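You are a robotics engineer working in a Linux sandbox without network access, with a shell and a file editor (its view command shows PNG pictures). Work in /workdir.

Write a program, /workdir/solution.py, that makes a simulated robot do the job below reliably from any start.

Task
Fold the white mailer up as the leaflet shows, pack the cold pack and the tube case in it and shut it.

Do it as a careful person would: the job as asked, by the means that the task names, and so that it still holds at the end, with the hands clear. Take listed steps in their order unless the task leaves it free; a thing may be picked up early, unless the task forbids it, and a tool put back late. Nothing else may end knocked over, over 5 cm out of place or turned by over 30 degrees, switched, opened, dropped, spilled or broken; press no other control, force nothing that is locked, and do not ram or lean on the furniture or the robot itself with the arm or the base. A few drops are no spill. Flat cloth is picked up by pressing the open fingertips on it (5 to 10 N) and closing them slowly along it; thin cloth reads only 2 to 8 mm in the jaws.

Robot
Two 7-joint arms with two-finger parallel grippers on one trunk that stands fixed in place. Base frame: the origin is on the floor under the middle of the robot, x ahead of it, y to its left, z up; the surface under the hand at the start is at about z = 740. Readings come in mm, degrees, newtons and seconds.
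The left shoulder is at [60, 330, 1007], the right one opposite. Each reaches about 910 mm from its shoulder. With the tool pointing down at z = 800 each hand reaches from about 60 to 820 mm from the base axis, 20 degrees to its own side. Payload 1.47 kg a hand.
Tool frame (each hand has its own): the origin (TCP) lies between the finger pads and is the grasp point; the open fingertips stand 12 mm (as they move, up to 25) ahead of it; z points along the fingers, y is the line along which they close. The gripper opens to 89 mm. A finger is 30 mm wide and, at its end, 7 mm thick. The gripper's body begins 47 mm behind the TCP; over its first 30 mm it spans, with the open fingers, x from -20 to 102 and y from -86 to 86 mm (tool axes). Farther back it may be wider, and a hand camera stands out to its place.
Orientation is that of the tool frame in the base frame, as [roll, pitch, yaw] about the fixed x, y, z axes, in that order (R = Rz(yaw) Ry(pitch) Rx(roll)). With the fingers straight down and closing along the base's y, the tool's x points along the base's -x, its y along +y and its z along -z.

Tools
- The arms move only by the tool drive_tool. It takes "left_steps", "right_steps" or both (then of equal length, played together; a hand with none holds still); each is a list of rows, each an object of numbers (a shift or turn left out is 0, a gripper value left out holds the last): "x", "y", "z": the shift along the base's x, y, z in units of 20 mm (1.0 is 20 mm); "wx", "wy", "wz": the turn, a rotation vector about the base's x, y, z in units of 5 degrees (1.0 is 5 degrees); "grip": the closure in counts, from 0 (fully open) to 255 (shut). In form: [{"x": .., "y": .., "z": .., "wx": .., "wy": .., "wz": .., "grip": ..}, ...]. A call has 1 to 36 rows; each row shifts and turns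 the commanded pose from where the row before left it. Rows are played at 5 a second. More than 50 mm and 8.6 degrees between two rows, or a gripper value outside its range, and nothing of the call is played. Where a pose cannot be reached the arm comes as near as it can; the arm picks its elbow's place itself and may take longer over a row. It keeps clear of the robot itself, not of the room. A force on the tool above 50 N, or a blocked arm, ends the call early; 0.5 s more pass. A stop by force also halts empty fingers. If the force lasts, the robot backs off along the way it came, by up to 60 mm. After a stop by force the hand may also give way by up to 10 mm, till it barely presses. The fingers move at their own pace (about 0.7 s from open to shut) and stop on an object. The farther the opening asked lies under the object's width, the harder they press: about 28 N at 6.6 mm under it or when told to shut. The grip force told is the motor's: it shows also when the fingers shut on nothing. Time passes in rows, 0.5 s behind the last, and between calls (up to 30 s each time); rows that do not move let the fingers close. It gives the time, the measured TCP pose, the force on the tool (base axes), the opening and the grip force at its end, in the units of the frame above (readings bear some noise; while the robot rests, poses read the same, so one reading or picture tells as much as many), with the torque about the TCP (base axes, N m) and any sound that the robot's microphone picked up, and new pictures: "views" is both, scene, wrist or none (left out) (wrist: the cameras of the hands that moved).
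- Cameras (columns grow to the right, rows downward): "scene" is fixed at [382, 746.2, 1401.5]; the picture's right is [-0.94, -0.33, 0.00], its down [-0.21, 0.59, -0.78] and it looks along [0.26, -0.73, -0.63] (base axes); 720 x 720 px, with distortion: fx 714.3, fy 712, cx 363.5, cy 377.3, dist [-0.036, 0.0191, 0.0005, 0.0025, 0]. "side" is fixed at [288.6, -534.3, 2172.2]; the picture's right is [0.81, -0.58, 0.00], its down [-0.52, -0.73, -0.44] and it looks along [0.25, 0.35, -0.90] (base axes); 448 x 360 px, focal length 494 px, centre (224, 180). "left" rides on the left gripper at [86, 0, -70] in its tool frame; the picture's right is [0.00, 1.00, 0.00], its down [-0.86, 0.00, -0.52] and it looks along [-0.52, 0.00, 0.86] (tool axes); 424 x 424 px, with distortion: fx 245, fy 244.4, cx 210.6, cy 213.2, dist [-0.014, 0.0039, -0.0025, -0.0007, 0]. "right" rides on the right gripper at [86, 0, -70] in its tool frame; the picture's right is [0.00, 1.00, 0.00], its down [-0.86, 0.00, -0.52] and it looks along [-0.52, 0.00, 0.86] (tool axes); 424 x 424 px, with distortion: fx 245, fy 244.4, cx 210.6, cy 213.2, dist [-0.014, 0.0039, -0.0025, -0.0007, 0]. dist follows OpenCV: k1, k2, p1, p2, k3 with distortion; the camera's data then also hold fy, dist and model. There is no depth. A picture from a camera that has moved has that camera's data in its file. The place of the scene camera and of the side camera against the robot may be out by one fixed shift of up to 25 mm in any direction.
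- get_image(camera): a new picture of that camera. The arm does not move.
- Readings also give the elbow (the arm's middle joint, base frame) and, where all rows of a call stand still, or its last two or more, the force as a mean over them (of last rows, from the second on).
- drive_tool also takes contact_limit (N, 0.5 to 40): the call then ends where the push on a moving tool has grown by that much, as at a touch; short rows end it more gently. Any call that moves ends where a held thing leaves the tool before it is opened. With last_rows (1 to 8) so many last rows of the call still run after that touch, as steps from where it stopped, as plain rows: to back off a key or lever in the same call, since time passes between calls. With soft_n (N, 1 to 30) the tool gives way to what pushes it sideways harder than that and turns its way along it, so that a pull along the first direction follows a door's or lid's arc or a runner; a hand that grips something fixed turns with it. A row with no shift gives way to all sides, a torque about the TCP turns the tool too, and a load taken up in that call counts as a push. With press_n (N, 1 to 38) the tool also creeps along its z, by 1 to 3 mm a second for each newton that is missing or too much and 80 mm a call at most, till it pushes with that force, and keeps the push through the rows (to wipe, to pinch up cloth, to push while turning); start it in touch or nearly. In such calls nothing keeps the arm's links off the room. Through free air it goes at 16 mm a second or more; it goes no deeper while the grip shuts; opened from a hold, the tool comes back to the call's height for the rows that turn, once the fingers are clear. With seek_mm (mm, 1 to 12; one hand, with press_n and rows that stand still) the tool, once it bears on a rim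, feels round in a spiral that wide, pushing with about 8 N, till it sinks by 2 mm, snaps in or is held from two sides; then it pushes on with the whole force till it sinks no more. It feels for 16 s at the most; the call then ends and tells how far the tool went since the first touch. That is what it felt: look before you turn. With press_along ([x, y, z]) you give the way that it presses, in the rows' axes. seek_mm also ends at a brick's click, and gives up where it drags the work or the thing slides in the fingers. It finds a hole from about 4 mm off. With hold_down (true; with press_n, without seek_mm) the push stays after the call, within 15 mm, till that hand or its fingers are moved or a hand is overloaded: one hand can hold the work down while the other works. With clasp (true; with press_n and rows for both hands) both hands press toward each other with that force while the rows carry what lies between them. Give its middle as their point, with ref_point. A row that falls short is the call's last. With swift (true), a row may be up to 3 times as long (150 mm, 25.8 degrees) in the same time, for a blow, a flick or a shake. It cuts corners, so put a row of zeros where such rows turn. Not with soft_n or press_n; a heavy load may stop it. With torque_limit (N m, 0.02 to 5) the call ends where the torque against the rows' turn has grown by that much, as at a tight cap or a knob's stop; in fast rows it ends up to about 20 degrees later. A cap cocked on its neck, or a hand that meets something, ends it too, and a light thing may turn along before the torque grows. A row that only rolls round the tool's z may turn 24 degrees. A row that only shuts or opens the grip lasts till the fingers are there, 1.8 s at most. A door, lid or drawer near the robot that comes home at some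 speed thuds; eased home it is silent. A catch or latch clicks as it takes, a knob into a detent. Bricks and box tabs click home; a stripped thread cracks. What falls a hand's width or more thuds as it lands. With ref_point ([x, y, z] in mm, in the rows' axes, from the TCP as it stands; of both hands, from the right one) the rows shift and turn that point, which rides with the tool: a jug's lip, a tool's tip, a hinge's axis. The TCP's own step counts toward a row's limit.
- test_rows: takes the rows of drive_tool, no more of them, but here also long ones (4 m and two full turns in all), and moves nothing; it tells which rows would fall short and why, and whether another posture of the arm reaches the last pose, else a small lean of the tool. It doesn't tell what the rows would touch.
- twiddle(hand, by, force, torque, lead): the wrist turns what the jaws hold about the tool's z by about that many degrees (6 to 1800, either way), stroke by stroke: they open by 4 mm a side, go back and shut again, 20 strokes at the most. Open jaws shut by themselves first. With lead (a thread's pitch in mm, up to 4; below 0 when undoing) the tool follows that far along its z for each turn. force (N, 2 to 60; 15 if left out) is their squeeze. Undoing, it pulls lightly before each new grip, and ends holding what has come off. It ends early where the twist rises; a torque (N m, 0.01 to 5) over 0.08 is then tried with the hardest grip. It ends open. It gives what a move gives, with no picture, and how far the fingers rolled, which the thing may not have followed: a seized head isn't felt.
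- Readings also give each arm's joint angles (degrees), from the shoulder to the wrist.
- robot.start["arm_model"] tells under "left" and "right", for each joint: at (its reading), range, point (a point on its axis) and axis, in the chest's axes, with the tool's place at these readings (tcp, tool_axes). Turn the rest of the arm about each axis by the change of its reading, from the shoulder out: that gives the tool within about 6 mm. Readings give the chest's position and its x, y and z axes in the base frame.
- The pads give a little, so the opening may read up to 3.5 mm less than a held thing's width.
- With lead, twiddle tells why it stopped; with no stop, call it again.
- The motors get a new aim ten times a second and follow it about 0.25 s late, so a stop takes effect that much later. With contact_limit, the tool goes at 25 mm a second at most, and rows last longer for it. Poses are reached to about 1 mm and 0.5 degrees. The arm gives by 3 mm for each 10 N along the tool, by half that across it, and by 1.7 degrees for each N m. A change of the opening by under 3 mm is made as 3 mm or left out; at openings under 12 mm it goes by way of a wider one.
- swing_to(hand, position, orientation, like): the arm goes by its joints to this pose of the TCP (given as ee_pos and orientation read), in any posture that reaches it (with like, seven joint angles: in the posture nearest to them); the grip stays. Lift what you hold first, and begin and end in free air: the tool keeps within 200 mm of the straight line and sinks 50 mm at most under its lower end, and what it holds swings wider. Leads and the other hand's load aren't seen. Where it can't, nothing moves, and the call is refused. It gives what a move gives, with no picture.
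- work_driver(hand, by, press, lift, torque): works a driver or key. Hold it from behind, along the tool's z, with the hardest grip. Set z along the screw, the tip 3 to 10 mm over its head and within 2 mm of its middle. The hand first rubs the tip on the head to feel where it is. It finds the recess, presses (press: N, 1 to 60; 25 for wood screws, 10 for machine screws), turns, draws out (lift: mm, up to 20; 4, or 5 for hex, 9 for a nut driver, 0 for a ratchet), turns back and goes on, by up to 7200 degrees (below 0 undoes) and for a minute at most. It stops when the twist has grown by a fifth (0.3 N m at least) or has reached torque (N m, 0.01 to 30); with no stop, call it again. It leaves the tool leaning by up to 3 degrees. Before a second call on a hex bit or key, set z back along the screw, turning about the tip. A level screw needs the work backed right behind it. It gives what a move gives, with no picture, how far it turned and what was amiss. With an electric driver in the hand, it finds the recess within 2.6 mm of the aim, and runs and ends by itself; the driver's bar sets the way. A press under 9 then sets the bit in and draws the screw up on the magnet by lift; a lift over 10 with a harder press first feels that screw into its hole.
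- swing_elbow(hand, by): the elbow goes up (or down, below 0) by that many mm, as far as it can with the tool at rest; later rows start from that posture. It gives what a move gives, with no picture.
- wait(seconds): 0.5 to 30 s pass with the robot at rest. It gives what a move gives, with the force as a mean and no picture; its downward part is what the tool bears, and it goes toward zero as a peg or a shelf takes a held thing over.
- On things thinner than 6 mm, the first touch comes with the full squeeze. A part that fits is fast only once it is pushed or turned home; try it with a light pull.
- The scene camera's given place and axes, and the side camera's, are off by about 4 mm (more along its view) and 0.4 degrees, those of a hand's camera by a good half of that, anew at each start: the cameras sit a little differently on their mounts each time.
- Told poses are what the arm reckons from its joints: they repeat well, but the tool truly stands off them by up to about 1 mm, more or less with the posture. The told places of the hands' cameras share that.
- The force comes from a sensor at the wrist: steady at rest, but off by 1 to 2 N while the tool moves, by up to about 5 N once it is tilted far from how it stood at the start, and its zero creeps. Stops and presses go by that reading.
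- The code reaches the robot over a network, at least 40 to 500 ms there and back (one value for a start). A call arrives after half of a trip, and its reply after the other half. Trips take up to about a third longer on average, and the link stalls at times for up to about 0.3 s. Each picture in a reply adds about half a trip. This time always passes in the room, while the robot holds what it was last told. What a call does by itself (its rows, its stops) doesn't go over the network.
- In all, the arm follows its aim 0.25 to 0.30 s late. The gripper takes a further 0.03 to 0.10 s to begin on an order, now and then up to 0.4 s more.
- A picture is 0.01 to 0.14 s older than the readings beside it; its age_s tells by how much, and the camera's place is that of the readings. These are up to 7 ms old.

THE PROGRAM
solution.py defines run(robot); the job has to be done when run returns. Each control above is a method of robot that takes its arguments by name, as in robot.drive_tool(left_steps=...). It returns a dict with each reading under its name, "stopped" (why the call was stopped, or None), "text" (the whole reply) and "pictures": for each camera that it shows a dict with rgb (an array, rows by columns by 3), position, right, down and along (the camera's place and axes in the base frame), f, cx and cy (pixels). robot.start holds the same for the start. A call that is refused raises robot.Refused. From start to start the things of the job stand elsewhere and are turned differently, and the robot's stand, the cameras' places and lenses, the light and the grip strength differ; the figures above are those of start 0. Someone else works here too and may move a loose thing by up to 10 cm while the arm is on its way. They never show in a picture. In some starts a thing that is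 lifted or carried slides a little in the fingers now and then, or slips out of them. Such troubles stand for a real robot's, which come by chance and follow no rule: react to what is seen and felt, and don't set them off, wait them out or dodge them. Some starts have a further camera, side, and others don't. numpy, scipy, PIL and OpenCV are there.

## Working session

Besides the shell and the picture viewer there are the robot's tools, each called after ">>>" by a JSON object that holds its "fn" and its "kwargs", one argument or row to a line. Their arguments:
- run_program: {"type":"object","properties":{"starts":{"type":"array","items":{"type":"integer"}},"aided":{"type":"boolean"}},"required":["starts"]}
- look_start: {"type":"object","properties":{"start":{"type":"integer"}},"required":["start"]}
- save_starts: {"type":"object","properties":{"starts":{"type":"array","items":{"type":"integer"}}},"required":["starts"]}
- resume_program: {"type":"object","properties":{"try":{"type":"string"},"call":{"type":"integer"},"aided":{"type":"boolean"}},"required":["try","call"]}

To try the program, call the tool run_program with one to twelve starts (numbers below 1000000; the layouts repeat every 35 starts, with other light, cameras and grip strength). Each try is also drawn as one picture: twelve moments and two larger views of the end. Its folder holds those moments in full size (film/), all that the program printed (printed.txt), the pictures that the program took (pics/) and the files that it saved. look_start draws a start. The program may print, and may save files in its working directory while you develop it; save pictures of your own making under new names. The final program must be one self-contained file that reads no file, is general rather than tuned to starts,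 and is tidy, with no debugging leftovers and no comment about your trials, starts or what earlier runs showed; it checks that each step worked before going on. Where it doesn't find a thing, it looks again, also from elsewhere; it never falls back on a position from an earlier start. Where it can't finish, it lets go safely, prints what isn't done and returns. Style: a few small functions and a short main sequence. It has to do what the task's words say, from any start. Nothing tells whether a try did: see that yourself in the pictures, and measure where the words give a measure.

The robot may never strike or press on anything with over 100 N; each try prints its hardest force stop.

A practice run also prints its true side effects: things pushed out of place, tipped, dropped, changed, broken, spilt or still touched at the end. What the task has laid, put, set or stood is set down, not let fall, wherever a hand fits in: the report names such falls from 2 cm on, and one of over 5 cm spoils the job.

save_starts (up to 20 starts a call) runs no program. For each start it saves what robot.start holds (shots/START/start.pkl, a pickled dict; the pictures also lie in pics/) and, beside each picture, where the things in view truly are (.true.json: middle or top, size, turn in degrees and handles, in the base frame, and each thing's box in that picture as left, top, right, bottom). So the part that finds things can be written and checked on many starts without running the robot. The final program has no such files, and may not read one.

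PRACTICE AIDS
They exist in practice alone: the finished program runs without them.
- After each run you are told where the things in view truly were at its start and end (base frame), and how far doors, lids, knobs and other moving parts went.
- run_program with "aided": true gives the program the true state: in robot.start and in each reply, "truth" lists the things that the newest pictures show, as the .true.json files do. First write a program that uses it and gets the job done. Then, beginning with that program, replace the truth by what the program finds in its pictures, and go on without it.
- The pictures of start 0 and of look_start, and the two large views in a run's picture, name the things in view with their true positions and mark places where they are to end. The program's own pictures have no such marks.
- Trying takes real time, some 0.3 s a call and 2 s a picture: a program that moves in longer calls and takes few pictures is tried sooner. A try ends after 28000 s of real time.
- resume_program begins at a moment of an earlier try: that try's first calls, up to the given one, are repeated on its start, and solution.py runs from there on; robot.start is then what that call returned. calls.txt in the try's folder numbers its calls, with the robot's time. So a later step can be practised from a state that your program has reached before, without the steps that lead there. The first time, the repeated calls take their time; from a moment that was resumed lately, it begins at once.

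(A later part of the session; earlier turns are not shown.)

>>> {"fn": "run_program", "kwargs": {
  "starts": [35,36,38,40,42,44,45,46,50,54],
  "aided": true
}}

```text
start 35: the program ran to its end; ended at 801 s after 317 calls; force stops 0; side effects: none; picture: runs/069_start35/film.png
truly, at the start (base frame, mm): white mailer middle [611.0, 19.0, 741.0], turned -121.0 degrees; cold pack middle [626.0, 385.0, 748.0], turned -86.0 degrees; white mailer inside top [614.0, 17.0, 743.0], turned -121.0 degrees; tube case middle [694.0, -342.0, 751.0], turned 102.0 degrees; white mailer right back ear middle [625.0, -122.0, 741.0], turned to 0.0 degrees (shut 90.0, open 0.0); white mailer right lid wing middle [703.0, -158.0, 741.0], turned to 0.0 degrees (shut 90.0, open 0.0); white mailer right inner wall middle [512.0, -148.0, 741.0], turned to 0.0 degrees (shut 90.0, open 0.0); white mailer right wall top middle [530.0, -119.0, 741.0], turned to 0.0 degrees (shut 90.0, open 0.0); white mailer right outer wall middle [547.0, -89.0, 741.0], turned to -0.0 degrees (shut 90.0, open 0.0); white mailer lid middle [757.0, -67.0, 741.0], turned to -0.0 degrees (shut 90.0, open 0.0); white mailer back wall middle [685.0, -25.0, 741.0], turned to -0.0 degrees (shut 90.0, open 0.0); white mailer right front ear middle [481.0, -36.0, 741.0], turned to -0.0 degrees (shut 90.0, open 0.0); white mailer tuck flap middle [826.0, -108.0, 741.0], turned to -0.0 degrees (shut 90.0, open 0.0); white mailer front wall middle [538.0, 62.0, 741.0], turned to 0.0 degrees (shut 90.0, open 0.0); white mailer left front ear middle [596.0, 160.0, 741.0], turned to -0.0 degrees (shut 90.0, open 0.0); white mailer left outer wall middle [674.0, 127.0, 741.0], turned to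 -0.0 degrees (shut 90.0, open 0.0)
truly, at the end (base frame, mm): white mailer middle [529.0, -1.0, 741.0], turned 90.0 degrees; cold pack middle [535.0, -7.0, 751.0], turned -90.0 degrees; white mailer inside top [525.0, -1.0, 743.0], turned 90.0 degrees; tube case middle [533.0, 1.0, 771.0], turned 90.0 degrees; white mailer right wall top middle [529.0, 89.0, 805.0], turned to 80.5 degrees (shut 90.0, open 0.0); white mailer left wall top middle [530.0, -91.0, 805.0], turned to 80.0 degrees (shut 90.0, open 0.0); white mailer right lid wing middle [528.0, 81.0, 779.0], turned to 90.0 degrees (shut 90.0, open 0.0); white mailer left lid wing middle [528.0, -80.0, 779.0], turned to 96.7 degrees (shut 90.0, open 0.0); white mailer right back ear middle [499.0, 89.0, 771.0], turned to 89.5 degrees (shut 90.0, open 0.0); white mailer left back ear middle [500.0, -91.0, 771.0], turned to 89.5 degrees (shut 90.0, open 0.0); white mailer right outer wall middle [529.0, 93.0, 773.0], turned to 89.6 degrees (shut 90.0, open 0.0); white mailer left outer wall middle [530.0, -94.0, 773.0], turned to 89.6 degrees (shut 90.0, open 0.0); white mailer right inner wall middle [529.0, 86.0, 775.0], turned to 98.7 degrees (shut 90.0, open 0.0); white mailer left inner wall middle [530.0, -87.0, 775.0], turned to 99.3 degrees (shut 90.0, open 0.0); white mailer right front ear middle [559.0, 89.0, 772.0], turned to 89.5 degrees (shut 90.0, open 0.0); white mailer lid middle [529.0, -1.0, 802.0], turned to 91.3 degrees (shut 90.0, open 0.0)
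truly, parts that move: white mailer right back ear turns from 90 (shut) to 0 (open) degrees: 0 at the start, -22.7 to 162.9 on the way, 89.5 at the end; white mailer right lid wing turns from 90 (shut) to 0 (open) degrees: 0 at the start, -6.4 to 172 on the way, 90 at the end; white mailer right inner wall turns from 90 (shut) to 0 (open) degrees: 0 at the start, 0 to 108 on the way, 98.7 at the end; white mailer right wall top turns from 90 (shut) to 0 (open) degrees: 0 at the start, 0 to 99.3 on the way, 80.5 at the end; white mailer right outer wall turns from 90 (shut) to 0 (open) degrees: -0 at the start, -0.4 to 90.4 on the way, 89.6 at the end; white mailer lid turns from 90 (shut) to 0 (open) degrees: -0 at the start, -34.5 to 91.3 on the way, 91.3 at the end; white mailer back wall turns from 90 (shut) to 0 (open) degrees: -0 at the start, -0.1 to 144.5 on the way, 91.2 at the end; white mailer right front ear turns from 90 (shut) to 0 (open) degrees: -0 at the start, -5.6 to 158 on the way, 89.5 at the end
done; calls 317

start 36: the program ran to its end; ended at 760 s after 332 calls; force stops 0; side effects: none; picture: runs/069_start36/film.png
truly, at the start (base frame, mm): white mailer middle [579.0, 50.0, 741.0], turned -106.0 degrees; cold pack middle [712.0, 315.0, 748.0], turned -44.0 degrees; white mailer inside top [583.0, 49.0, 743.0], turned -106.0 degrees; tube case middle [606.0, -307.0, 751.0], turned -138.0 degrees; white mailer right inner wall middle [526.0, -136.0, 741.0], turned to 0.0 degrees (shut 90.0, open 0.0); white mailer right front ear middle [467.0, -36.0, 741.0], turned to -0.0 degrees (shut 90.0, open 0.0); white mailer right wall top middle [535.0, -104.0, 741.0], turned to 0.0 degrees (shut 90.0, open 0.0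); white mailer right outer wall middle [545.0, -70.0, 741.0], turned to -0.0 degrees (shut 90.0, open 0.0); white mailer left front ear middle [529.0, 183.0, 741.0], turned to -0.0 degrees (shut 90.0, open 0.0); white mailer front wall middle [497.0, 73.0, 741.0], turned to 0.0 degrees (shut 90.0, open 0.0); white mailer right back ear middle [629.0, -82.0, 741.0], turned to 0.0 degrees (shut 90.0, open 0.0); white mailer left outer wall middle [613.0, 171.0, 741.0], turned to -0.0 degrees (shut 90.0, open 0.0); white mailer left wall top middle [622.0, 204.0, 741.0], turned to 0.0 degrees (shut 90.0, open 0.0); white mailer left inner wall middle [632.0, 237.0, 741.0], turned to 0.0 degrees (shut 90.0, open 0.0); white mailer back wall middle [661.0, 27.0, 741.0], turned to -0.0 degrees (shut 90.0, open 0.0); white mailer right lid wing middle [713.0, -97.0, 741.0], turned to 0.0 degrees (shut 90.0, open 0.0)
truly, at the end (base frame, mm): white mailer middle [476.0, -1.0, 741.0], turned 90.0 degrees; cold pack middle [481.0, 3.0, 751.0], turned 89.0 degrees; white mailer inside top [472.0, -1.0, 743.0], turned 90.0 degrees; tube case middle [480.0, -1.0, 771.0], turned 90.0 degrees; white mailer left wall top middle [475.0, -92.0, 805.0], turned to 80.8 degrees (shut 90.0, open 0.0); white mailer right wall top middle [476.0, 89.0, 805.0], turned to 80.7 degrees (shut 90.0, open 0.0); white mailer left lid wing middle [474.0, -81.0, 779.0], turned to 96.4 degrees (shut 90.0, open 0.0); white mailer left back ear middle [446.0, -91.0, 771.0], turned to 89.5 degrees (shut 90.0, open 0.0); white mailer right lid wing middle [475.0, 81.0, 779.0], turned to 89.4 degrees (shut 90.0, open 0.0); white mailer right back ear middle [447.0, 89.0, 771.0], turned to 89.5 degrees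 (shut 90.0, open 0.0); white mailer left outer wall middle [475.0, -95.0, 773.0], turned to 89.6 degrees (shut 90.0, open 0.0); white mailer left inner wall middle [475.0, -88.0, 775.0], turned to 98.5 degrees (shut 90.0, open 0.0); white mailer right outer wall middle [476.0, 92.0, 773.0], turned to 89.6 degrees (shut 90.0, open 0.0); white mailer right inner wall middle [476.0, 85.0, 775.0], turned to 98.5 degrees (shut 90.0, open 0.0); white mailer lid middle [475.0, -1.0, 802.0], turned to 91.3 degrees (shut 90.0, open 0.0); white mailer left front ear middle [506.0, -92.0, 772.0], turned to 89.5 degrees (shut 90.0, open 0.0)
truly, parts that move: white mailer right inner wall turns from 90 (shut) to 0 (open) degrees: 0 at the start, 0 to 109.6 on the way, 98.5 at the end; white mailer right front ear turns from 90 (shut) to 0 (open) degrees: -0 at the start, -6.8 to 162.1 on the way, 89.5 at the end; white mailer right wall top turns from 90 (shut) to 0 (open) degrees: 0 at the start, 0 to 99.4 on the way, 80.7 at the end; white mailer right outer wall turns from 90 (shut) to 0 (open) degrees: -0 at the start, -0.4 to 90.4 on the way, 89.6 at the end; white mailer left front ear turns from 90 (shut) to 0 (open) degrees: -0 at the start, -6.8 to 161.1 on the way, 89.5 at the end; white mailer front wall turns from 90 (shut) to 0 (open) degrees: 0 at the start, 0 to 138.1 on the way, 89.2 at the end; white mailer right back ear turns from 90 (shut) to 0 (open) degrees: 0 at the start, -27.9 to 164.2 on the way, 89.5 at the end; white mailer left outer wall turns from 90 (shut) to 0 (open) degrees: -0 at the start, -0 to 90.4 on the way, 89.6 at the end
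pack: the cold pack is not under the hand
done; calls 332

start 38: the program ran to its end; ended at 758 s after 329 calls; force stops 0; side effects: none; picture: runs/069_start38/film.png
truly, at the start (base frame, mm): white mailer middle [531.0, 42.0, 741.0], turned -79.0 degrees; cold pack middle [663.0, 307.0, 748.0], turned -65.0 degrees; white mailer inside top [535.0, 43.0, 743.0], turned -79.0 degrees; tube case middle [711.0, -303.0, 751.0], turned -125.0 degrees; white mailer left front ear middle [426.0, 137.0, 741.0], turned to -0.0 degrees (shut 90.0, open 0.0); white mailer left inner wall middle [492.0, 233.0, 741.0], turned to 0.0 degrees (shut 90.0, open 0.0); white mailer left wall top middle [499.0, 199.0, 741.0], turned to 0.0 degrees (shut 90.0, open 0.0); white mailer left outer wall middle [506.0, 165.0, 741.0], turned to -0.0 degrees (shut 90.0, open 0.0); white mailer left back ear middle [590.0, 171.0, 741.0], turned to 0.0 degrees (shut 90.0, open 0.0); white mailer front wall middle [447.0, 26.0, 741.0], turned to 0.0 degrees (shut 90.0, open 0.0); white mailer back wall middle [615.0, 59.0, 741.0], turned to -0.0 degrees (shut 90.0, open 0.0); white mailer left lid wing middle [676.0, 179.0, 741.0], turned to 0.0 degrees (shut 90.0, open 0.0); white mailer right front ear middle [471.0, -86.0, 741.0], turned to -0.0 degrees (shut 90.0, open 0.0); white mailer lid middle [697.0, 76.0, 741.0], turned to -0.0 degrees (shut 90.0, open 0.0); white mailer right outer wall middle [555.0, -80.0, 741.0], turned to -0.0 degrees (shut 90.0, open 0.0)
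truly, at the end (base frame, mm): white mailer middle [473.0, 1.0, 741.0], turned 91.0 degrees; cold pack middle [478.0, -3.0, 751.0], turned -89.0 degrees; white mailer inside top [469.0, 1.0, 743.0], turned 91.0 degrees; tube case middle [476.0, 3.0, 771.0], turned -89.0 degrees; white mailer right wall top middle [472.0, 91.0, 805.0], turned to 80.3 degrees (shut 90.0, open 0.0); white mailer left wall top middle [475.0, -90.0, 805.0], turned to 80.2 degrees (shut 90.0, open 0.0); white mailer left lid wing middle [473.0, -82.0, 779.0], turned to 89.8 degrees (shut 90.0, open 0.0); white mailer left back ear middle [445.0, -90.0, 771.0], turned to 89.5 degrees (shut 90.0, open 0.0); white mailer right lid wing middle [471.0, 80.0, 779.0], turned to 95.8 degrees (shut 90.0, open 0.0); white mailer right back ear middle [443.0, 90.0, 771.0], turned to 89.5 degrees (shut 90.0, open 0.0); white mailer right outer wall middle [472.0, 94.0, 773.0], turned to 89.6 degrees (shut 90.0, open 0.0); white mailer right inner wall middle [472.0, 87.0, 775.0], turned to 99.0 degrees (shut 90.0, open 0.0); white mailer left outer wall middle [475.0, -93.0, 773.0], turned to 89.6 degrees (shut 90.0, open 0.0); white mailer left inner wall middle [475.0, -86.0, 775.0], turned to 99.0 degrees (shut 90.0, open 0.0); white mailer lid middle [473.0, 1.0, 802.0], turned to 91.3 degrees (shut 90.0, open 0.0); white mailer right front ear middle [503.0, 91.0, 772.0], turned to 89.5 degrees (shut 90.0, open 0.0)
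truly, parts that move: white mailer left front ear turns from 90 (shut) to 0 (open) degrees: -0 at the start, -7.7 to 160.5 on the way, 89.5 at the end; white mailer left inner wall turns from 90 (shut) to 0 (open) degrees: 0 at the start, 0 to 110.4 on the way, 99 at the end; white mailer left wall top turns from 90 (shut) to 0 (open) degrees: 0 at the start, 0 to 99.3 on the way, 80.2 at the end; white mailer left outer wall turns from 90 (shut) to 0 (open) degrees: -0 at the start, -0.4 to 90.4 on the way, 89.6 at the end; white mailer left back ear turns from 90 (shut) to 0 (open) degrees: 0 at the start, -25.1 to 167.2 on the way, 89.5 at the end; white mailer front wall turns from 90 (shut) to 0 (open) degrees: 0 at the start, 0 to 138.5 on the way, 89.2 at the end; white mailer back wall turns from 90 (shut) to 0 (open) degrees: -0 at the start, -0.1 to 145.4 on the way, 91.2 at the end; white mailer left lid wing turns from 90 (shut) to 0 (open) degrees: 0 at the start, -9.4 to 172 on the way, 89.8 at the end
done; calls 329

start 40: the program ran to its end; ended at 710 s after 319 calls; force stops 0; side effects: none; picture: runs/069_start40/film.png
truly, at the start (base frame, mm): white mailer middle [650.0, 33.0, 741.0], turned 43.0 degrees; cold pack middle [618.0, 392.0, 748.0], turned -128.0 degrees; white mailer inside top [647.0, 36.0, 743.0], turned 43.0 degrees; tube case middle [654.0, -267.0, 751.0], turned -60.0 degrees; white mailer left inner wall middle [507.0, -98.0, 741.0], turned to 0.0 degrees (shut 90.0, open 0.0); white mailer tuck flap middle [481.0, 217.0, 741.0], turned to -0.0 degrees (shut 90.0, open 0.0); white mailer left wall top middle [533.0, -75.0, 741.0], turned to 0.0 degrees (shut 90.0, open 0.0); white mailer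 left outer wall middle [558.0, -52.0, 741.0], turned to -0.0 degrees (shut 90.0, open 0.0); white mailer lid middle [535.0, 158.0, 741.0], turned to -0.0 degrees (shut 90.0, open 0.0); white mailer left front ear middle [623.0, -106.0, 741.0], turned to -0.0 degrees (shut 90.0, open 0.0); white mailer left back ear middle [509.0, 18.0, 741.0], turned to 0.0 degrees (shut 90.0, open 0.0); white mailer right lid wing middle [612.0, 229.0, 741.0], turned to 0.0 degrees (shut 90.0, open 0.0); white mailer left lid wing middle [458.0, 87.0, 741.0], turned to 0.0 degrees (shut 90.0, open 0.0); white mailer back wall middle [592.0, 96.0, 741.0], turned to -0.0 degrees (shut 90.0, open 0.0); white mailer right back ear middle [676.0, 172.0, 741.0], turned to 0.0 degrees (shut 90.0, open 0.0); white mailer front wall middle [708.0, -29.0, 741.0], turned to 0.0 degrees (shut 90.0, open 0.0)
truly, at the end (base frame, mm): white mailer middle [473.0, 3.0, 741.0], turned 91.0 degrees; cold pack middle [479.0, -2.0, 751.0], turned -90.0 degrees; white mailer inside top [469.0, 3.0, 743.0], turned 91.0 degrees; tube case middle [475.0, 5.0, 771.0], turned -89.0 degrees; white mailer left wall top middle [475.0, -87.0, 805.0], turned to 80.9 degrees (shut 90.0, open 0.0); white mailer right wall top middle [471.0, 94.0, 805.0], turned to 80.2 degrees (shut 90.0, open 0.0); white mailer left lid wing middle [474.0, -79.0, 779.0], turned to 89.4 degrees (shut 90.0, open 0.0); white mailer left back ear middle [446.0, -87.0, 771.0], turned to 89.5 degrees (shut 90.0, open 0.0); white mailer right lid wing middle [471.0, 83.0, 779.0], turned to 96.2 degrees (shut 90.0, open 0.0); white mailer right back ear middle [442.0, 93.0, 771.0], turned to 89.5 degrees (shut 90.0, open 0.0); white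 mailer left outer wall middle [475.0, -90.0, 773.0], turned to 89.6 degrees (shut 90.0, open 0.0); white mailer right outer wall middle [471.0, 97.0, 773.0], turned to 89.6 degrees (shut 90.0, open 0.0); white mailer left inner wall middle [475.0, -83.0, 775.0], turned to 98.3 degrees (shut 90.0, open 0.0); white mailer right inner wall middle [471.0, 90.0, 775.0], turned to 99.1 degrees (shut 90.0, open 0.0); white mailer lid middle [473.0, 3.0, 802.0], turned to 91.3 degrees (shut 90.0, open 0.0); white mailer right front ear middle [502.0, 94.0, 772.0], turned to 89.5 degrees (shut 90.0, open 0.0)
truly, parts that move: white mailer left inner wall turns from 90 (shut) to 0 (open) degrees: 0 at the start, 0 to 110.5 on the way, 98.3 at the end; white mailer tuck flap turns from 90 (shut) to 0 (open) degrees: -0 at the start, -0 to 120.6 on the way, 88.3 at the end; white mailer left wall top turns from 90 (shut) to 0 (open) degrees: 0 at the start, 0 to 99.2 on the way, 80.9 at the end; white mailer left outer wall turns from 90 (shut) to 0 (open) degrees: -0 at the start, -0.5 to 90.4 on the way, 89.6 at the end; white mailer lid turns from 90 (shut) to 0 (open) degrees: -0 at the start, -34.7 to 91.3 on the way, 91.3 at the end; white mailer left front ear turns from 90 (shut) to 0 (open) degrees: -0 at the start, -9 to 161.6 on the way, 89.5 at the end; white mailer left back ear turns from 90 (shut) to 0 (open) degrees: 0 at the start, -23.7 to 169.6 on the way, 89.5 at the end; white mailer right lid wing turns from 90 (shut) to 0 (open) degrees: 0 at the start, 0 to 172 on the way, 96.2 at the end
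done; calls 319

start 42: the program ran to its end; ended at 771 s after 362 calls; force stops 0; side effects: none; picture: runs/069_start42/film.png
truly, at the start (base frame, mm): white mailer middle [562.0, 83.0, 741.0], turned -76.0 degrees; cold pack middle [565.0, 458.0, 748.0], turned -33.0 degrees; white mailer inside top [566.0, 84.0, 743.0], turned -76.0 degrees; tube case middle [501.0, -209.0, 751.0], turned -155.0 degrees; white mailer left front ear middle [453.0, 173.0, 741.0], turned to -0.0 degrees (shut 90.0, open 0.0); white mailer left inner wall middle [515.0, 271.0, 741.0], turned to 0.0 degrees (shut 90.0, open 0.0); white mailer left wall top middle [523.0, 238.0, 741.0], turned to 0.0 degrees (shut 90.0, open 0.0); white mailer right front ear middle [508.0, -48.0, 741.0], turned to -0.0 degrees (shut 90.0, open 0.0); white mailer left outer wall middle [532.0, 204.0, 741.0], turned to -0.0 degrees (shut 90.0, open 0.0); white mailer front wall middle [479.0, 62.0, 741.0], turned to 0.0 degrees (shut 90.0, open 0.0); white mailer right wall top middle [601.0, -72.0, 741.0], turned to 0.0 degrees (shut 90.0, open 0.0); white mailer right outer wall middle [592.0, -38.0, 741.0], turned to -0.0 degrees (shut 90.0, open 0.0); white mailer left back ear middle [616.0, 214.0, 741.0], turned to 0.0 degrees (shut 90.0, open 0.0); white mailer right inner wall middle [609.0, -106.0, 741.0], turned to 0.0 degrees (shut 90.0, open 0.0)
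truly, at the end (base frame, mm): white mailer middle [476.0, 1.0, 741.0], turned 90.0 degrees; cold pack middle [479.0, 6.0, 751.0], turned 91.0 degrees; white mailer inside top [472.0, 1.0, 743.0], turned 90.0 degrees; tube case middle [478.0, 0.0, 771.0], turned 89.0 degrees; white mailer left wall top middle [475.0, -90.0, 805.0], turned to 80.1 degrees (shut 90.0, open 0.0); white mailer right wall top middle [476.0, 91.0, 805.0], turned to 81.1 degrees (shut 90.0, open 0.0); white mailer left lid wing middle [474.0, -82.0, 779.0], turned to 89.4 degrees (shut 90.0, open 0.0); white mailer right back ear middle [447.0, 91.0, 771.0], turned to 89.5 degrees (shut 90.0, open 0.0); white mailer right lid wing middle [475.0, 80.0, 779.0], turned to 96.2 degrees (shut 90.0, open 0.0); white mailer left back ear middle [445.0, -89.0, 771.0], turned to 89.5 degrees (shut 90.0, open 0.0); white mailer left outer wall middle [475.0, -93.0, 773.0], turned to 89.6 degrees (shut 90.0, open 0.0); white mailer right outer wall middle [476.0, 94.0, 773.0], turned to 89.6 degrees (shut 90.0, open 0.0); white mailer left inner wall middle [475.0, -86.0, 775.0], turned to 99.2 degrees (shut 90.0, open 0.0); white mailer right inner wall middle [476.0, 87.0, 775.0], turned to 98.1 degrees (shut 90.0, open 0.0); white mailer lid middle [475.0, 1.0, 802.0], turned to 91.3 degrees (shut 90.0, open 0.0); white mailer left front ear middle [505.0, -90.0, 772.0], turned to 89.5 degrees (shut 90.0, open 0.0)
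truly, parts that move: white mailer left front ear turns from 90 (shut) to 0 (open) degrees: -0 at the start, -7.8 to 161.6 on the way, 89.5 at the end; white mailer left inner wall turns from 90 (shut) to 0 (open) degrees: 0 at the start, 0 to 108.4 on the way, 99.2 at the end; white mailer left wall top turns from 90 (shut) to 0 (open) degrees: 0 at the start, 0 to 99.2 on the way, 80.1 at the end; white mailer right front ear turns from 90 (shut) to 0 (open) degrees: -0 at the start, -7.8 to 159.3 on the way, 89.5 at the end; white mailer left outer wall turns from 90 (shut) to 0 (open) degrees: -0 at the start, -0.3 to 90.4 on the way, 89.6 at the end; white mailer front wall turns from 90 (shut) to 0 (open) degrees: 0 at the start, 0 to 138.5 on the way, 89.2 at the end; white mailer right wall top turns from 90 (shut) to 0 (open) degrees: 0 at the start, 0 to 99.1 on the way, 81.1 at the end; white mailer right outer wall turns from 90 (shut) to 0 (open) degrees: -0 at the start, -0 to 90.4 on the way, 89.6 at the end
pack: stopped in row 9 (left hand): the held thing left the tool; the commanded pose is now the measured one
done; calls 362

start 44: the program ran to its end; ended at 706 s after 330 calls; force stops 0; side effects: none; picture: runs/069_start44/film.png
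truly, at the start (base frame, mm): white mailer middle [547.0, 40.0, 741.0], turned -167.0 degrees; cold pack middle [568.0, 473.0, 748.0], turned 62.0 degrees; white mailer inside top [548.0, 36.0, 743.0], turned -167.0 degrees; tube case middle [490.0, -265.0, 751.0], turned -57.0 degrees; white mailer right lid wing middle [481.0, -149.0, 741.0], turned to 0.0 degrees (shut 90.0, open 0.0); white mailer right back ear middle [454.0, -67.0, 741.0], turned to 0.0 degrees (shut 90.0, open 0.0); white mailer lid middle [584.0, -126.0, 741.0], turned to -0.0 degrees (shut 90.0, open 0.0); white mailer tuck flap middle [602.0, -204.0, 741.0], turned to -0.0 degrees (shut 90.0, open 0.0); white mailer right wall top middle [391.0, 5.0, 741.0], turned to 0.0 degrees (shut 90.0, open 0.0); white mailer right inner wall middle [357.0, -3.0, 741.0], turned to 0.0 degrees (shut 90.0, open 0.0); white mailer right outer wall middle [425.0, 12.0, 741.0], turned to -0.0 degrees (shut 90.0, open 0.0); white mailer back wall middle [566.0, -44.0, 741.0], turned to -0.0 degrees (shut 90.0, open 0.0); white mailer left lid wing middle [687.0, -103.0, 741.0], turned to 0.0 degrees (shut 90.0, open 0.0); white mailer right front ear middle [417.0, 97.0, 741.0], turned to -0.0 degrees (shut 90.0, open 0.0); white mailer left back ear middle [676.0, -17.0, 741.0], turned to 0.0 degrees (shut 90.0, open 0.0)
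truly, at the end (base frame, mm): white mailer middle [472.0, -1.0, 741.0], turned 89.0 degrees; cold pack middle [476.0, 4.0, 751.0], turned 90.0 degrees; white mailer inside top [468.0, -1.0, 743.0], turned 89.0 degrees; tube case middle [477.0, 0.0, 771.0], turned -91.0 degrees; white mailer right wall top middle [473.0, 89.0, 805.0], turned to 80.4 degrees (shut 90.0, open 0.0); white mailer left wall top middle [470.0, -91.0, 805.0], turned to 80.1 degrees (shut 90.0, open 0.0); white mailer right lid wing middle [472.0, 82.0, 779.0], turned to 89.1 degrees (shut 90.0, open 0.0); white mailer right back ear middle [444.0, 90.0, 771.0], turned to 89.5 degrees (shut 90.0, open 0.0); white mailer left lid wing middle [469.0, -80.0, 779.0], turned to 96.0 degrees (shut 90.0, open 0.0); white mailer left back ear middle [441.0, -90.0, 771.0], turned to 89.5 degrees (shut 90.0, open 0.0); white mailer right outer wall middle [473.0, 93.0, 773.0], turned to 89.6 degrees (shut 90.0, open 0.0); white mailer right inner wall middle [473.0, 86.0, 775.0], turned to 98.9 degrees (shut 90.0, open 0.0); white mailer left outer wall middle [470.0, -94.0, 773.0], turned to 89.6 degrees (shut 90.0, open 0.0); white mailer left inner wall middle [470.0, -87.0, 775.0], turned to 99.1 degrees (shut 90.0, open 0.0); white mailer lid middle [471.0, -1.0, 802.0], turned to 91.3 degrees (shut 90.0, open 0.0); white mailer right front ear middle [504.0, 89.0, 772.0], turned to 89.5 degrees (shut 90.0, open 0.0)
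truly, parts that move: white mailer right lid wing turns from 90 (shut) to 0 (open) degrees: 0 at the start, -6.9 to 172 on the way, 89.1 at the end; white mailer right back ear turns from 90 (shut) to 0 (open) degrees: 0 at the start, -28.7 to 164.5 on the way, 89.5 at the end; white mailer lid turns from 90 (shut) to 0 (open) degrees: -0 at the start, -34.9 to 91.3 on the way, 91.3 at the end; white mailer tuck flap turns from 90 (shut) to 0 (open) degrees: -0 at the start, -0 to 119.7 on the way, 88.3 at the end; white mailer right wall top turns from 90 (shut) to 0 (open) degrees: 0 at the start, 0 to 99.1 on the way, 80.4 at the end; white mailer right inner wall turns from 90 (shut) to 0 (open) degrees: 0 at the start, 0 to 109.5 on the way, 98.9 at the end; white mailer right outer wall turns from 90 (shut) to 0 (open) degrees: -0 at the start, -0 to 90.4 on the way, 89.6 at the end; white mailer back wall turns from 90 (shut) to 0 (open) degrees: -0 at the start, -0.1 to 147.1 on the way, 91.2 at the end
done; calls 330

start 45: the program ran to its end; ended at 711 s after 335 calls; force stops 0; side effects: none; picture: runs/069_start45/film.png
truly, at the start (base frame, mm): white mailer middle [595.0, -65.0, 741.0], turned -15.0 degrees; cold pack middle [500.0, 402.0, 748.0], turned 35.0 degrees; white mailer inside top [596.0, -61.0, 743.0], turned -15.0 degrees; tube case middle [563.0, -236.0, 751.0], turned 158.0 degrees; white mailer front wall middle [574.0, -147.0, 741.0], turned to 0.0 degrees (shut 90.0, open 0.0); white mailer right front ear middle [684.0, -175.0, 741.0], turned to -0.0 degrees (shut 90.0, open 0.0); white mailer left front ear middle [464.0, -117.0, 741.0], turned to -0.0 degrees (shut 90.0, open 0.0); white mailer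 right outer wall middle [716.0, -96.0, 741.0], turned to -0.0 degrees (shut 90.0, open 0.0); white mailer right wall top middle [750.0, -105.0, 741.0], turned to 0.0 degrees (shut 90.0, open 0.0); white mailer left outer wall middle [474.0, -33.0, 741.0], turned to -0.0 degrees (shut 90.0, open 0.0); white mailer right inner wall middle [783.0, -114.0, 741.0], turned to 0.0 degrees (shut 90.0, open 0.0); white mailer left wall top middle [441.0, -24.0, 741.0], turned to -0.0 degrees (shut 90.0, open 0.0); white mailer left lid wing middle [536.0, 126.0, 741.0], turned to 0.0 degrees (shut 90.0, open 0.0); white mailer back wall middle [617.0, 18.0, 741.0], turned to -0.0 degrees (shut 90.0, open 0.0); white mailer right back ear middle [727.0, -12.0, 741.0], turned to 0.0 degrees (shut 90.0, open 0.0); white mailer left back ear middle [507.0, 45.0, 741.0], turned to 0.0 degrees (shut 90.0, open 0.0)
truly, at the end (base frame, mm): white mailer middle [479.0, -1.0, 741.0], turned 90.0 degrees; cold pack middle [484.0, 2.0, 751.0], turned 90.0 degrees; white mailer inside top [475.0, -1.0, 743.0], turned 90.0 degrees; tube case middle [484.0, -3.0, 771.0], turned 90.0 degrees; white mailer right wall top middle [478.0, 89.0, 805.0], turned to 80.9 degrees (shut 90.0, open 0.0); white mailer left wall top middle [479.0, -91.0, 805.0], turned to 81.1 degrees (shut 90.0, open 0.0); white mailer right lid wing middle [477.0, 79.0, 779.0], turned to 96.1 degrees (shut 90.0, open 0.0); white mailer right back ear middle [449.0, 89.0, 771.0], turned to 89.5 degrees (shut 90.0, open 0.0); white mailer left lid wing middle [478.0, -83.0, 779.0], turned to 89.1 degrees (shut 90.0, open 0.0); white mailer left back ear middle [449.0, -91.0, 771.0], turned to 89.5 degrees (shut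 90.0, open 0.0); white mailer right outer wall middle [478.0, 93.0, 773.0], turned to 89.6 degrees (shut 90.0, open 0.0); white mailer right inner wall middle [478.0, 86.0, 775.0], turned to 98.4 degrees (shut 90.0, open 0.0); white mailer left outer wall middle [479.0, -94.0, 773.0], turned to 89.6 degrees (shut 90.0, open 0.0); white mailer left inner wall middle [479.0, -87.0, 775.0], turned to 98.1 degrees (shut 90.0, open 0.0); white mailer right front ear middle [509.0, 89.0, 772.0], turned to 89.5 degrees (shut 90.0, open 0.0); white mailer lid middle [478.0, -1.0, 802.0], turned to 91.3 degrees (shut 90.0, open 0.0)
truly, parts that move: white mailer front wall turns from 90 (shut) to 0 (open) degrees: 0 at the start, 0 to 138 on the way, 89.2 at the end; white mailer right front ear turns from 90 (shut) to 0 (open) degrees: -0 at the start, -6.6 to 159.6 on the way, 89.5 at the end; white mailer left front ear turns from 90 (shut) to 0 (open) degrees: -0 at the start, -6.6 to 165.3 on the way, 89.5 at the end; white mailer right outer wall turns from 90 (shut) to 0 (open) degrees: -0 at the start, -0 to 90.4 on the way, 89.6 at the end; white mailer right wall top turns from 90 (shut) to 0 (open) degrees: 0 at the start, 0 to 98.2 on the way, 80.9 at the end; white mailer left outer wall turns from 90 (shut) to 0 (open) degrees: -0 at the start, -0.4 to 90.3 on the way, 89.6 at the end; white mailer right inner wall turns from 90 (shut) to 0 (open) degrees: 0 at the start, 0 to 109.7 on the way, 98.4 at the end; white mailer left wall top turns from 90 (shut) to 0 (open) degrees: -0 at the start, -0 to 99.4 on the way, 81.1 at the end
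done; calls 335

start 46: the program ran to its end; ended at 653 s after 301 calls; force stops 0; side effects: none; picture: runs/069_start46/film.png
truly, at the start (base frame, mm): white mailer middle [609.0, -3.0, 741.0], turned 128.0 degrees; cold pack middle [677.0, 482.0, 748.0], turned -105.0 degrees; white mailer inside top [606.0, -5.0, 743.0], turned 128.0 degrees; tube case middle [716.0, -322.0, 751.0], turned -71.0 degrees
truly, at the end (base frame, mm): white mailer middle [523.0, -3.0, 741.0], turned 89.0 degrees; cold pack middle [527.0, -6.0, 751.0], turned -90.0 degrees; white mailer inside top [519.0, -3.0, 743.0], turned 89.0 degrees; tube case middle [525.0, -4.0, 771.0], turned -90.0 degrees; white mailer left wall top middle [522.0, -93.0, 805.0], turned to 80.0 degrees (shut 90.0, open 0.0); white mailer right wall top middle [524.0, 87.0, 805.0], turned to 80.3 degrees (shut 90.0, open 0.0); white mailer right lid wing middle [523.0, 79.0, 779.0], turned to 89.2 degrees (shut 90.0, open 0.0); white mailer left lid wing middle [521.0, -83.0, 779.0], turned to 95.8 degrees (shut 90.0, open 0.0); white mailer left back ear middle [493.0, -93.0, 771.0], turned to 89.5 degrees (shut 90.0, open 0.0); white mailer right back ear middle [495.0, 87.0, 771.0], turned to 89.5 degrees (shut 90.0, open 0.0); white mailer left outer wall middle [522.0, -97.0, 773.0], turned to 89.6 degrees (shut 90.0, open 0.0); white mailer left inner wall middle [522.0, -89.0, 775.0], turned to 99.3 degrees (shut 90.0, open 0.0); white mailer right outer wall middle [524.0, 90.0, 773.0], turned to 89.6 degrees (shut 90.0, open 0.0); white mailer right inner wall middle [524.0, 83.0, 775.0], turned to 99.0 degrees (shut 90.0, open 0.0); white mailer left front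 ear middle [553.0, -93.0, 772.0], turned to 89.5 degrees (shut 90.0, open 0.0); white mailer lid middle [523.0, -3.0, 802.0], turned to 91.3 degrees (shut 90.0, open 0.0)
truly, parts that move: white mailer right inner wall turns from 90 (shut) to 0 (open) degrees: 0 at the start, 0 to 110.6 on the way, 99 at the end; white mailer right front ear turns from 90 (shut) to 0 (open) degrees: -0 at the start, -6.7 to 161.7 on the way, 89.5 at the end; white mailer right wall top turns from 90 (shut) to 0 (open) degrees: 0 at the start, 0 to 99.1 on the way, 80.3 at the end; white mailer right outer wall turns from 90 (shut) to 0 (open) degrees: -0 at the start, -0.5 to 90.4 on the way, 89.6 at the end; white mailer right back ear turns from 90 (shut) to 0 (open) degrees: 0 at the start, -24.5 to 165.6 on the way, 89.5 at the end; white mailer front wall turns from 90 (shut) to 0 (open) degrees: 0 at the start, 0 to 138.1 on the way, 89.2 at the end; white mailer left lid wing turns from 90 (shut) to 0 (open) degrees: 0 at the start, 0 to 172 on the way, 95.8 at the end; white mailer left back ear turns from 90 (shut) to 0 (open) degrees: 0 at the start, -24.5 to 168.3 on the way, 89.5 at the end
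done; calls 301

start 50: the program ran to its end; ended at 786 s after 380 calls; force stops 0; side effects: none; picture: runs/069_start50/film.png
truly, at the start (base frame, mm): white mailer middle [551.0, 55.0, 741.0], turned -73.0 degrees; cold pack middle [526.0, 420.0, 748.0], turned 115.0 degrees; white mailer inside top [555.0, 56.0, 743.0], turned -73.0 degrees; tube case middle [595.0, -252.0, 751.0], turned -88.0 degrees; white mailer left front ear middle [438.0, 139.0, 741.0], turned to -0.0 degrees (shut 90.0, open 0.0); white mailer left wall top middle [505.0, 208.0, 741.0], turned to 0.0 degrees (shut 90.0, open 0.0); white mailer left inner wall middle [495.0, 241.0, 741.0], turned to 0.0 degrees (shut 90.0, open 0.0); white mailer left outer wall middle [515.0, 174.0, 741.0], turned to -0.0 degrees (shut 90.0, open 0.0); white mailer front wall middle [470.0, 30.0, 741.0], turned to 0.0 degrees (shut 90.0, open 0.0); white mailer left back ear middle [599.0, 188.0, 741.0], turned to 0.0 degrees (shut 90.0, open 0.0); white mailer back wall middle [633.0, 80.0, 741.0], turned to -0.0 degrees (shut 90.0, open 0.0); white mailer left lid wing middle [683.0, 205.0, 741.0], turned to 0.0 degrees (shut 90.0, open 0.0); white mailer right front ear middle [504.0, -78.0, 741.0], turned to -0.0 degrees (shut 90.0, open 0.0); white mailer lid middle [713.0, 104.0, 741.0], turned to -0.0 degrees (shut 90.0, open 0.0); white mailer right outer wall middle [587.0, -65.0, 741.0], turned to -0.0 degrees (shut 90.0, open 0.0); white mailer right back ear middle [665.0, -30.0, 741.0], turned to 0.0 degrees (shut 90.0, open 0.0)
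truly, at the end (base frame, mm): white mailer middle [476.0, -2.0, 741.0], turned 91.0 degrees; cold pack middle [481.0, 4.0, 751.0], turned 93.0 degrees; white mailer inside top [472.0, -2.0, 743.0], turned 91.0 degrees; tube case middle [477.0, 0.0, 771.0], turned -89.0 degrees; white mailer left wall top middle [478.0, -92.0, 805.0], turned to 80.7 degrees (shut 90.0, open 0.0); white mailer right wall top middle [474.0, 89.0, 805.0], turned to 80.1 degrees (shut 90.0, open 0.0); white mailer left lid wing middle [477.0, -84.0, 779.0], turned to 89.1 degrees (shut 90.0, open 0.0); white mailer left back ear middle [448.0, -92.0, 771.0], turned to 89.5 degrees (shut 90.0, open 0.0); white mailer right lid wing middle [473.0, 78.0, 779.0], turned to 95.4 degrees (shut 90.0, open 0.0); white mailer right back ear middle [445.0, 88.0, 771.0], turned to 89.5 degrees (shut 90.0, open 0.0); white mailer left outer wall middle [478.0, -95.0, 773.0], turned to 89.6 degrees (shut 90.0, open 0.0); white mailer left inner wall middle [478.0, -88.0, 775.0], turned to 98.6 degrees (shut 90.0, open 0.0); white mailer right outer wall middle [474.0, 92.0, 773.0], turned to 89.6 degrees (shut 90.0, open 0.0); white mailer right inner wall middle [474.0, 85.0, 775.0], turned to 99.1 degrees (shut 90.0, open 0.0); white mailer lid middle [476.0, -2.0, 802.0], turned to 91.3 degrees (shut 90.0, open 0.0); white mailer left front ear middle [509.0, -91.0, 772.0], turned to 89.5 degrees (shut 90.0, open 0.0)
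truly, parts that move: white mailer left front ear turns from 90 (shut) to 0 (open) degrees: -0 at the start, -7.3 to 160.9 on the way, 89.5 at the end; white mailer left wall top turns from 90 (shut) to 0 (open) degrees: 0 at the start, 0 to 98.9 on the way, 80.7 at the end; white mailer left inner wall turns from 90 (shut) to 0 (open) degrees: 0 at the start, 0 to 108.4 on the way, 98.6 at the end; white mailer left outer wall turns from 90 (shut) to 0 (open) degrees: -0 at the start, -0.4 to 90.3 on the way, 89.6 at the end; white mailer front wall turns from 90 (shut) to 0 (open) degrees: 0 at the start, 0 to 138.4 on the way, 89.2 at the end; white mailer left back ear turns from 90 (shut) to 0 (open) degrees: 0 at the start, -24.1 to 166.2 on the way, 89.5 at the end; white mailer back wall turns from 90 (shut) to 0 (open) degrees: -0 at the start, -0.1 to 145 on the way, 91.2 at the end; white mailer left lid wing turns from 90 (shut) to 0 (open) degrees: 0 at the start, -7.5 to 172 on the way, 89.1 at the end
pack: stopped in row 5 (right hand): the held thing left the tool; the commanded pose is now the measured one
done; calls 380

start 54: the program ran to its end; ended at 898 s after 396 calls; force stops 0; side effects: none; picture: runs/069_start54/film.png
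truly, at the start (base frame, mm): white mailer middle [504.0, 98.0, 741.0], turned -50.0 degrees; cold pack middle [362.0, 359.0, 748.0], turned -74.0 degrees; white mailer inside top [507.0, 100.0, 743.0], turned -50.0 degrees; tube case middle [615.0, -329.0, 751.0], turned -96.0 degrees; white mailer left inner wall middle [379.0, 247.0, 741.0], turned to 0.0 degrees (shut 90.0, open 0.0); white mailer left back ear middle [495.0, 239.0, 741.0], turned to 0.0 degrees (shut 90.0, open 0.0); white mailer left wall top middle [401.0, 220.0, 741.0], turned to 0.0 degrees (shut 90.0, open 0.0); white mailer left outer wall middle [424.0, 193.0, 741.0], turned to -0.0 degrees (shut 90.0, open 0.0); white mailer left lid wing middle [566.0, 287.0, 741.0], turned to 0.0 degrees (shut 90.0, open 0.0); white mailer right front ear middle [512.0, -44.0, 741.0], turned to -0.0 degrees (shut 90.0, open 0.0); white mailer left front ear middle [366.0, 131.0, 741.0], turned to -0.0 degrees (shut 90.0, open 0.0); white mailer back wall middle [569.0, 152.0, 741.0], turned to -0.0 degrees (shut 90.0, open 0.0); white mailer front wall middle [438.0, 43.0, 741.0], turned to 0.0 degrees (shut 90.0, open 0.0); white mailer lid middle [634.0, 206.0, 741.0], turned to -0.0 degrees (shut 90.0, open 0.0); white mailer right wall top middle [606.0, -25.0, 741.0], turned to 0.0 degrees (shut 90.0, open 0.0); white mailer right outer wall middle [584.0, 2.0, 741.0], turned to -0.0 degrees (shut 90.0, open 0.0)
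truly, at the end (base frame, mm): white mailer middle [467.0, 2.0, 741.0], turned 90.0 degrees; cold pack middle [471.0, -1.0, 751.0], turned -89.0 degrees; white mailer inside top [463.0, 2.0, 743.0], turned 90.0 degrees; tube case middle [469.0, 1.0, 771.0], turned -90.0 degrees; white mailer right wall top middle [466.0, 93.0, 805.0], turned to 81.1 degrees (shut 90.0, open 0.0); white mailer left wall top middle [467.0, -88.0, 805.0], turned to 80.8 degrees (shut 90.0, open 0.0); white mailer left lid wing middle [466.0, -80.0, 779.0], turned to 90.2 degrees (shut 90.0, open 0.0); white mailer left back ear middle [438.0, -88.0, 771.0], turned to 89.5 degrees (shut 90.0, open 0.0); white mailer right lid wing middle [465.0, 82.0, 779.0], turned to 96.1 degrees (shut 90.0, open 0.0); white mailer right back ear middle [437.0, 92.0, 771.0], turned to 89.5 degrees (shut 90.0, open 0.0); white mailer right outer wall middle [466.0, 96.0, 773.0], turned to 89.6 degrees (shut 90.0, open 0.0); white mailer left outer wall middle [467.0, -91.0, 773.0], turned to 89.6 degrees (shut 90.0, open 0.0); white mailer right inner wall middle [466.0, 89.0, 775.0], turned to 98.2 degrees (shut 90.0, open 0.0); white mailer left inner wall middle [467.0, -84.0, 775.0], turned to 98.4 degrees (shut 90.0, open 0.0); white mailer right front ear middle [497.0, 93.0, 772.0], turned to 89.5 degrees (shut 90.0, open 0.0); white mailer lid middle [467.0, 2.0, 802.0], turned to 91.3 degrees (shut 90.0, open 0.0)
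truly, parts that move: white mailer left inner wall turns from 90 (shut) to 0 (open) degrees: 0 at the start, -0.1 to 109.2 on the way, 98.4 at the end; white mailer left back ear turns from 90 (shut) to 0 (open) degrees: 0 at the start, -28.6 to 166.2 on the way, 89.5 at the end; white mailer left wall top turns from 90 (shut) to 0 (open) degrees: 0 at the start, -0.1 to 98.9 on the way, 80.8 at the end; white mailer left outer wall turns from 90 (shut) to 0 (open) degrees: -0 at the start, -1.8 to 90.4 on the way, 89.6 at the end; white mailer left lid wing turns from 90 (shut) to 0 (open) degrees: 0 at the start, -9.3 to 172 on the way, 90.2 at the end; white mailer right front ear turns from 90 (shut) to 0 (open) degrees: -0 at the start, -7.2 to 162.2 on the way, 89.5 at the end; white mailer left front ear turns from 90 (shut) to 0 (open) degrees: -0 at the start, -7.2 to 160.9 on the way, 89.5 at the end; white mailer back wall turns from 90 (shut) to 0 (open) degrees: -0 at the start, -0.1 to 147.2 on the way, 91.2 at the end
set_aside: the cold pack is not under the hand
raise_side_wall: the right outer wall stands at 1 degrees
done; calls 396
```

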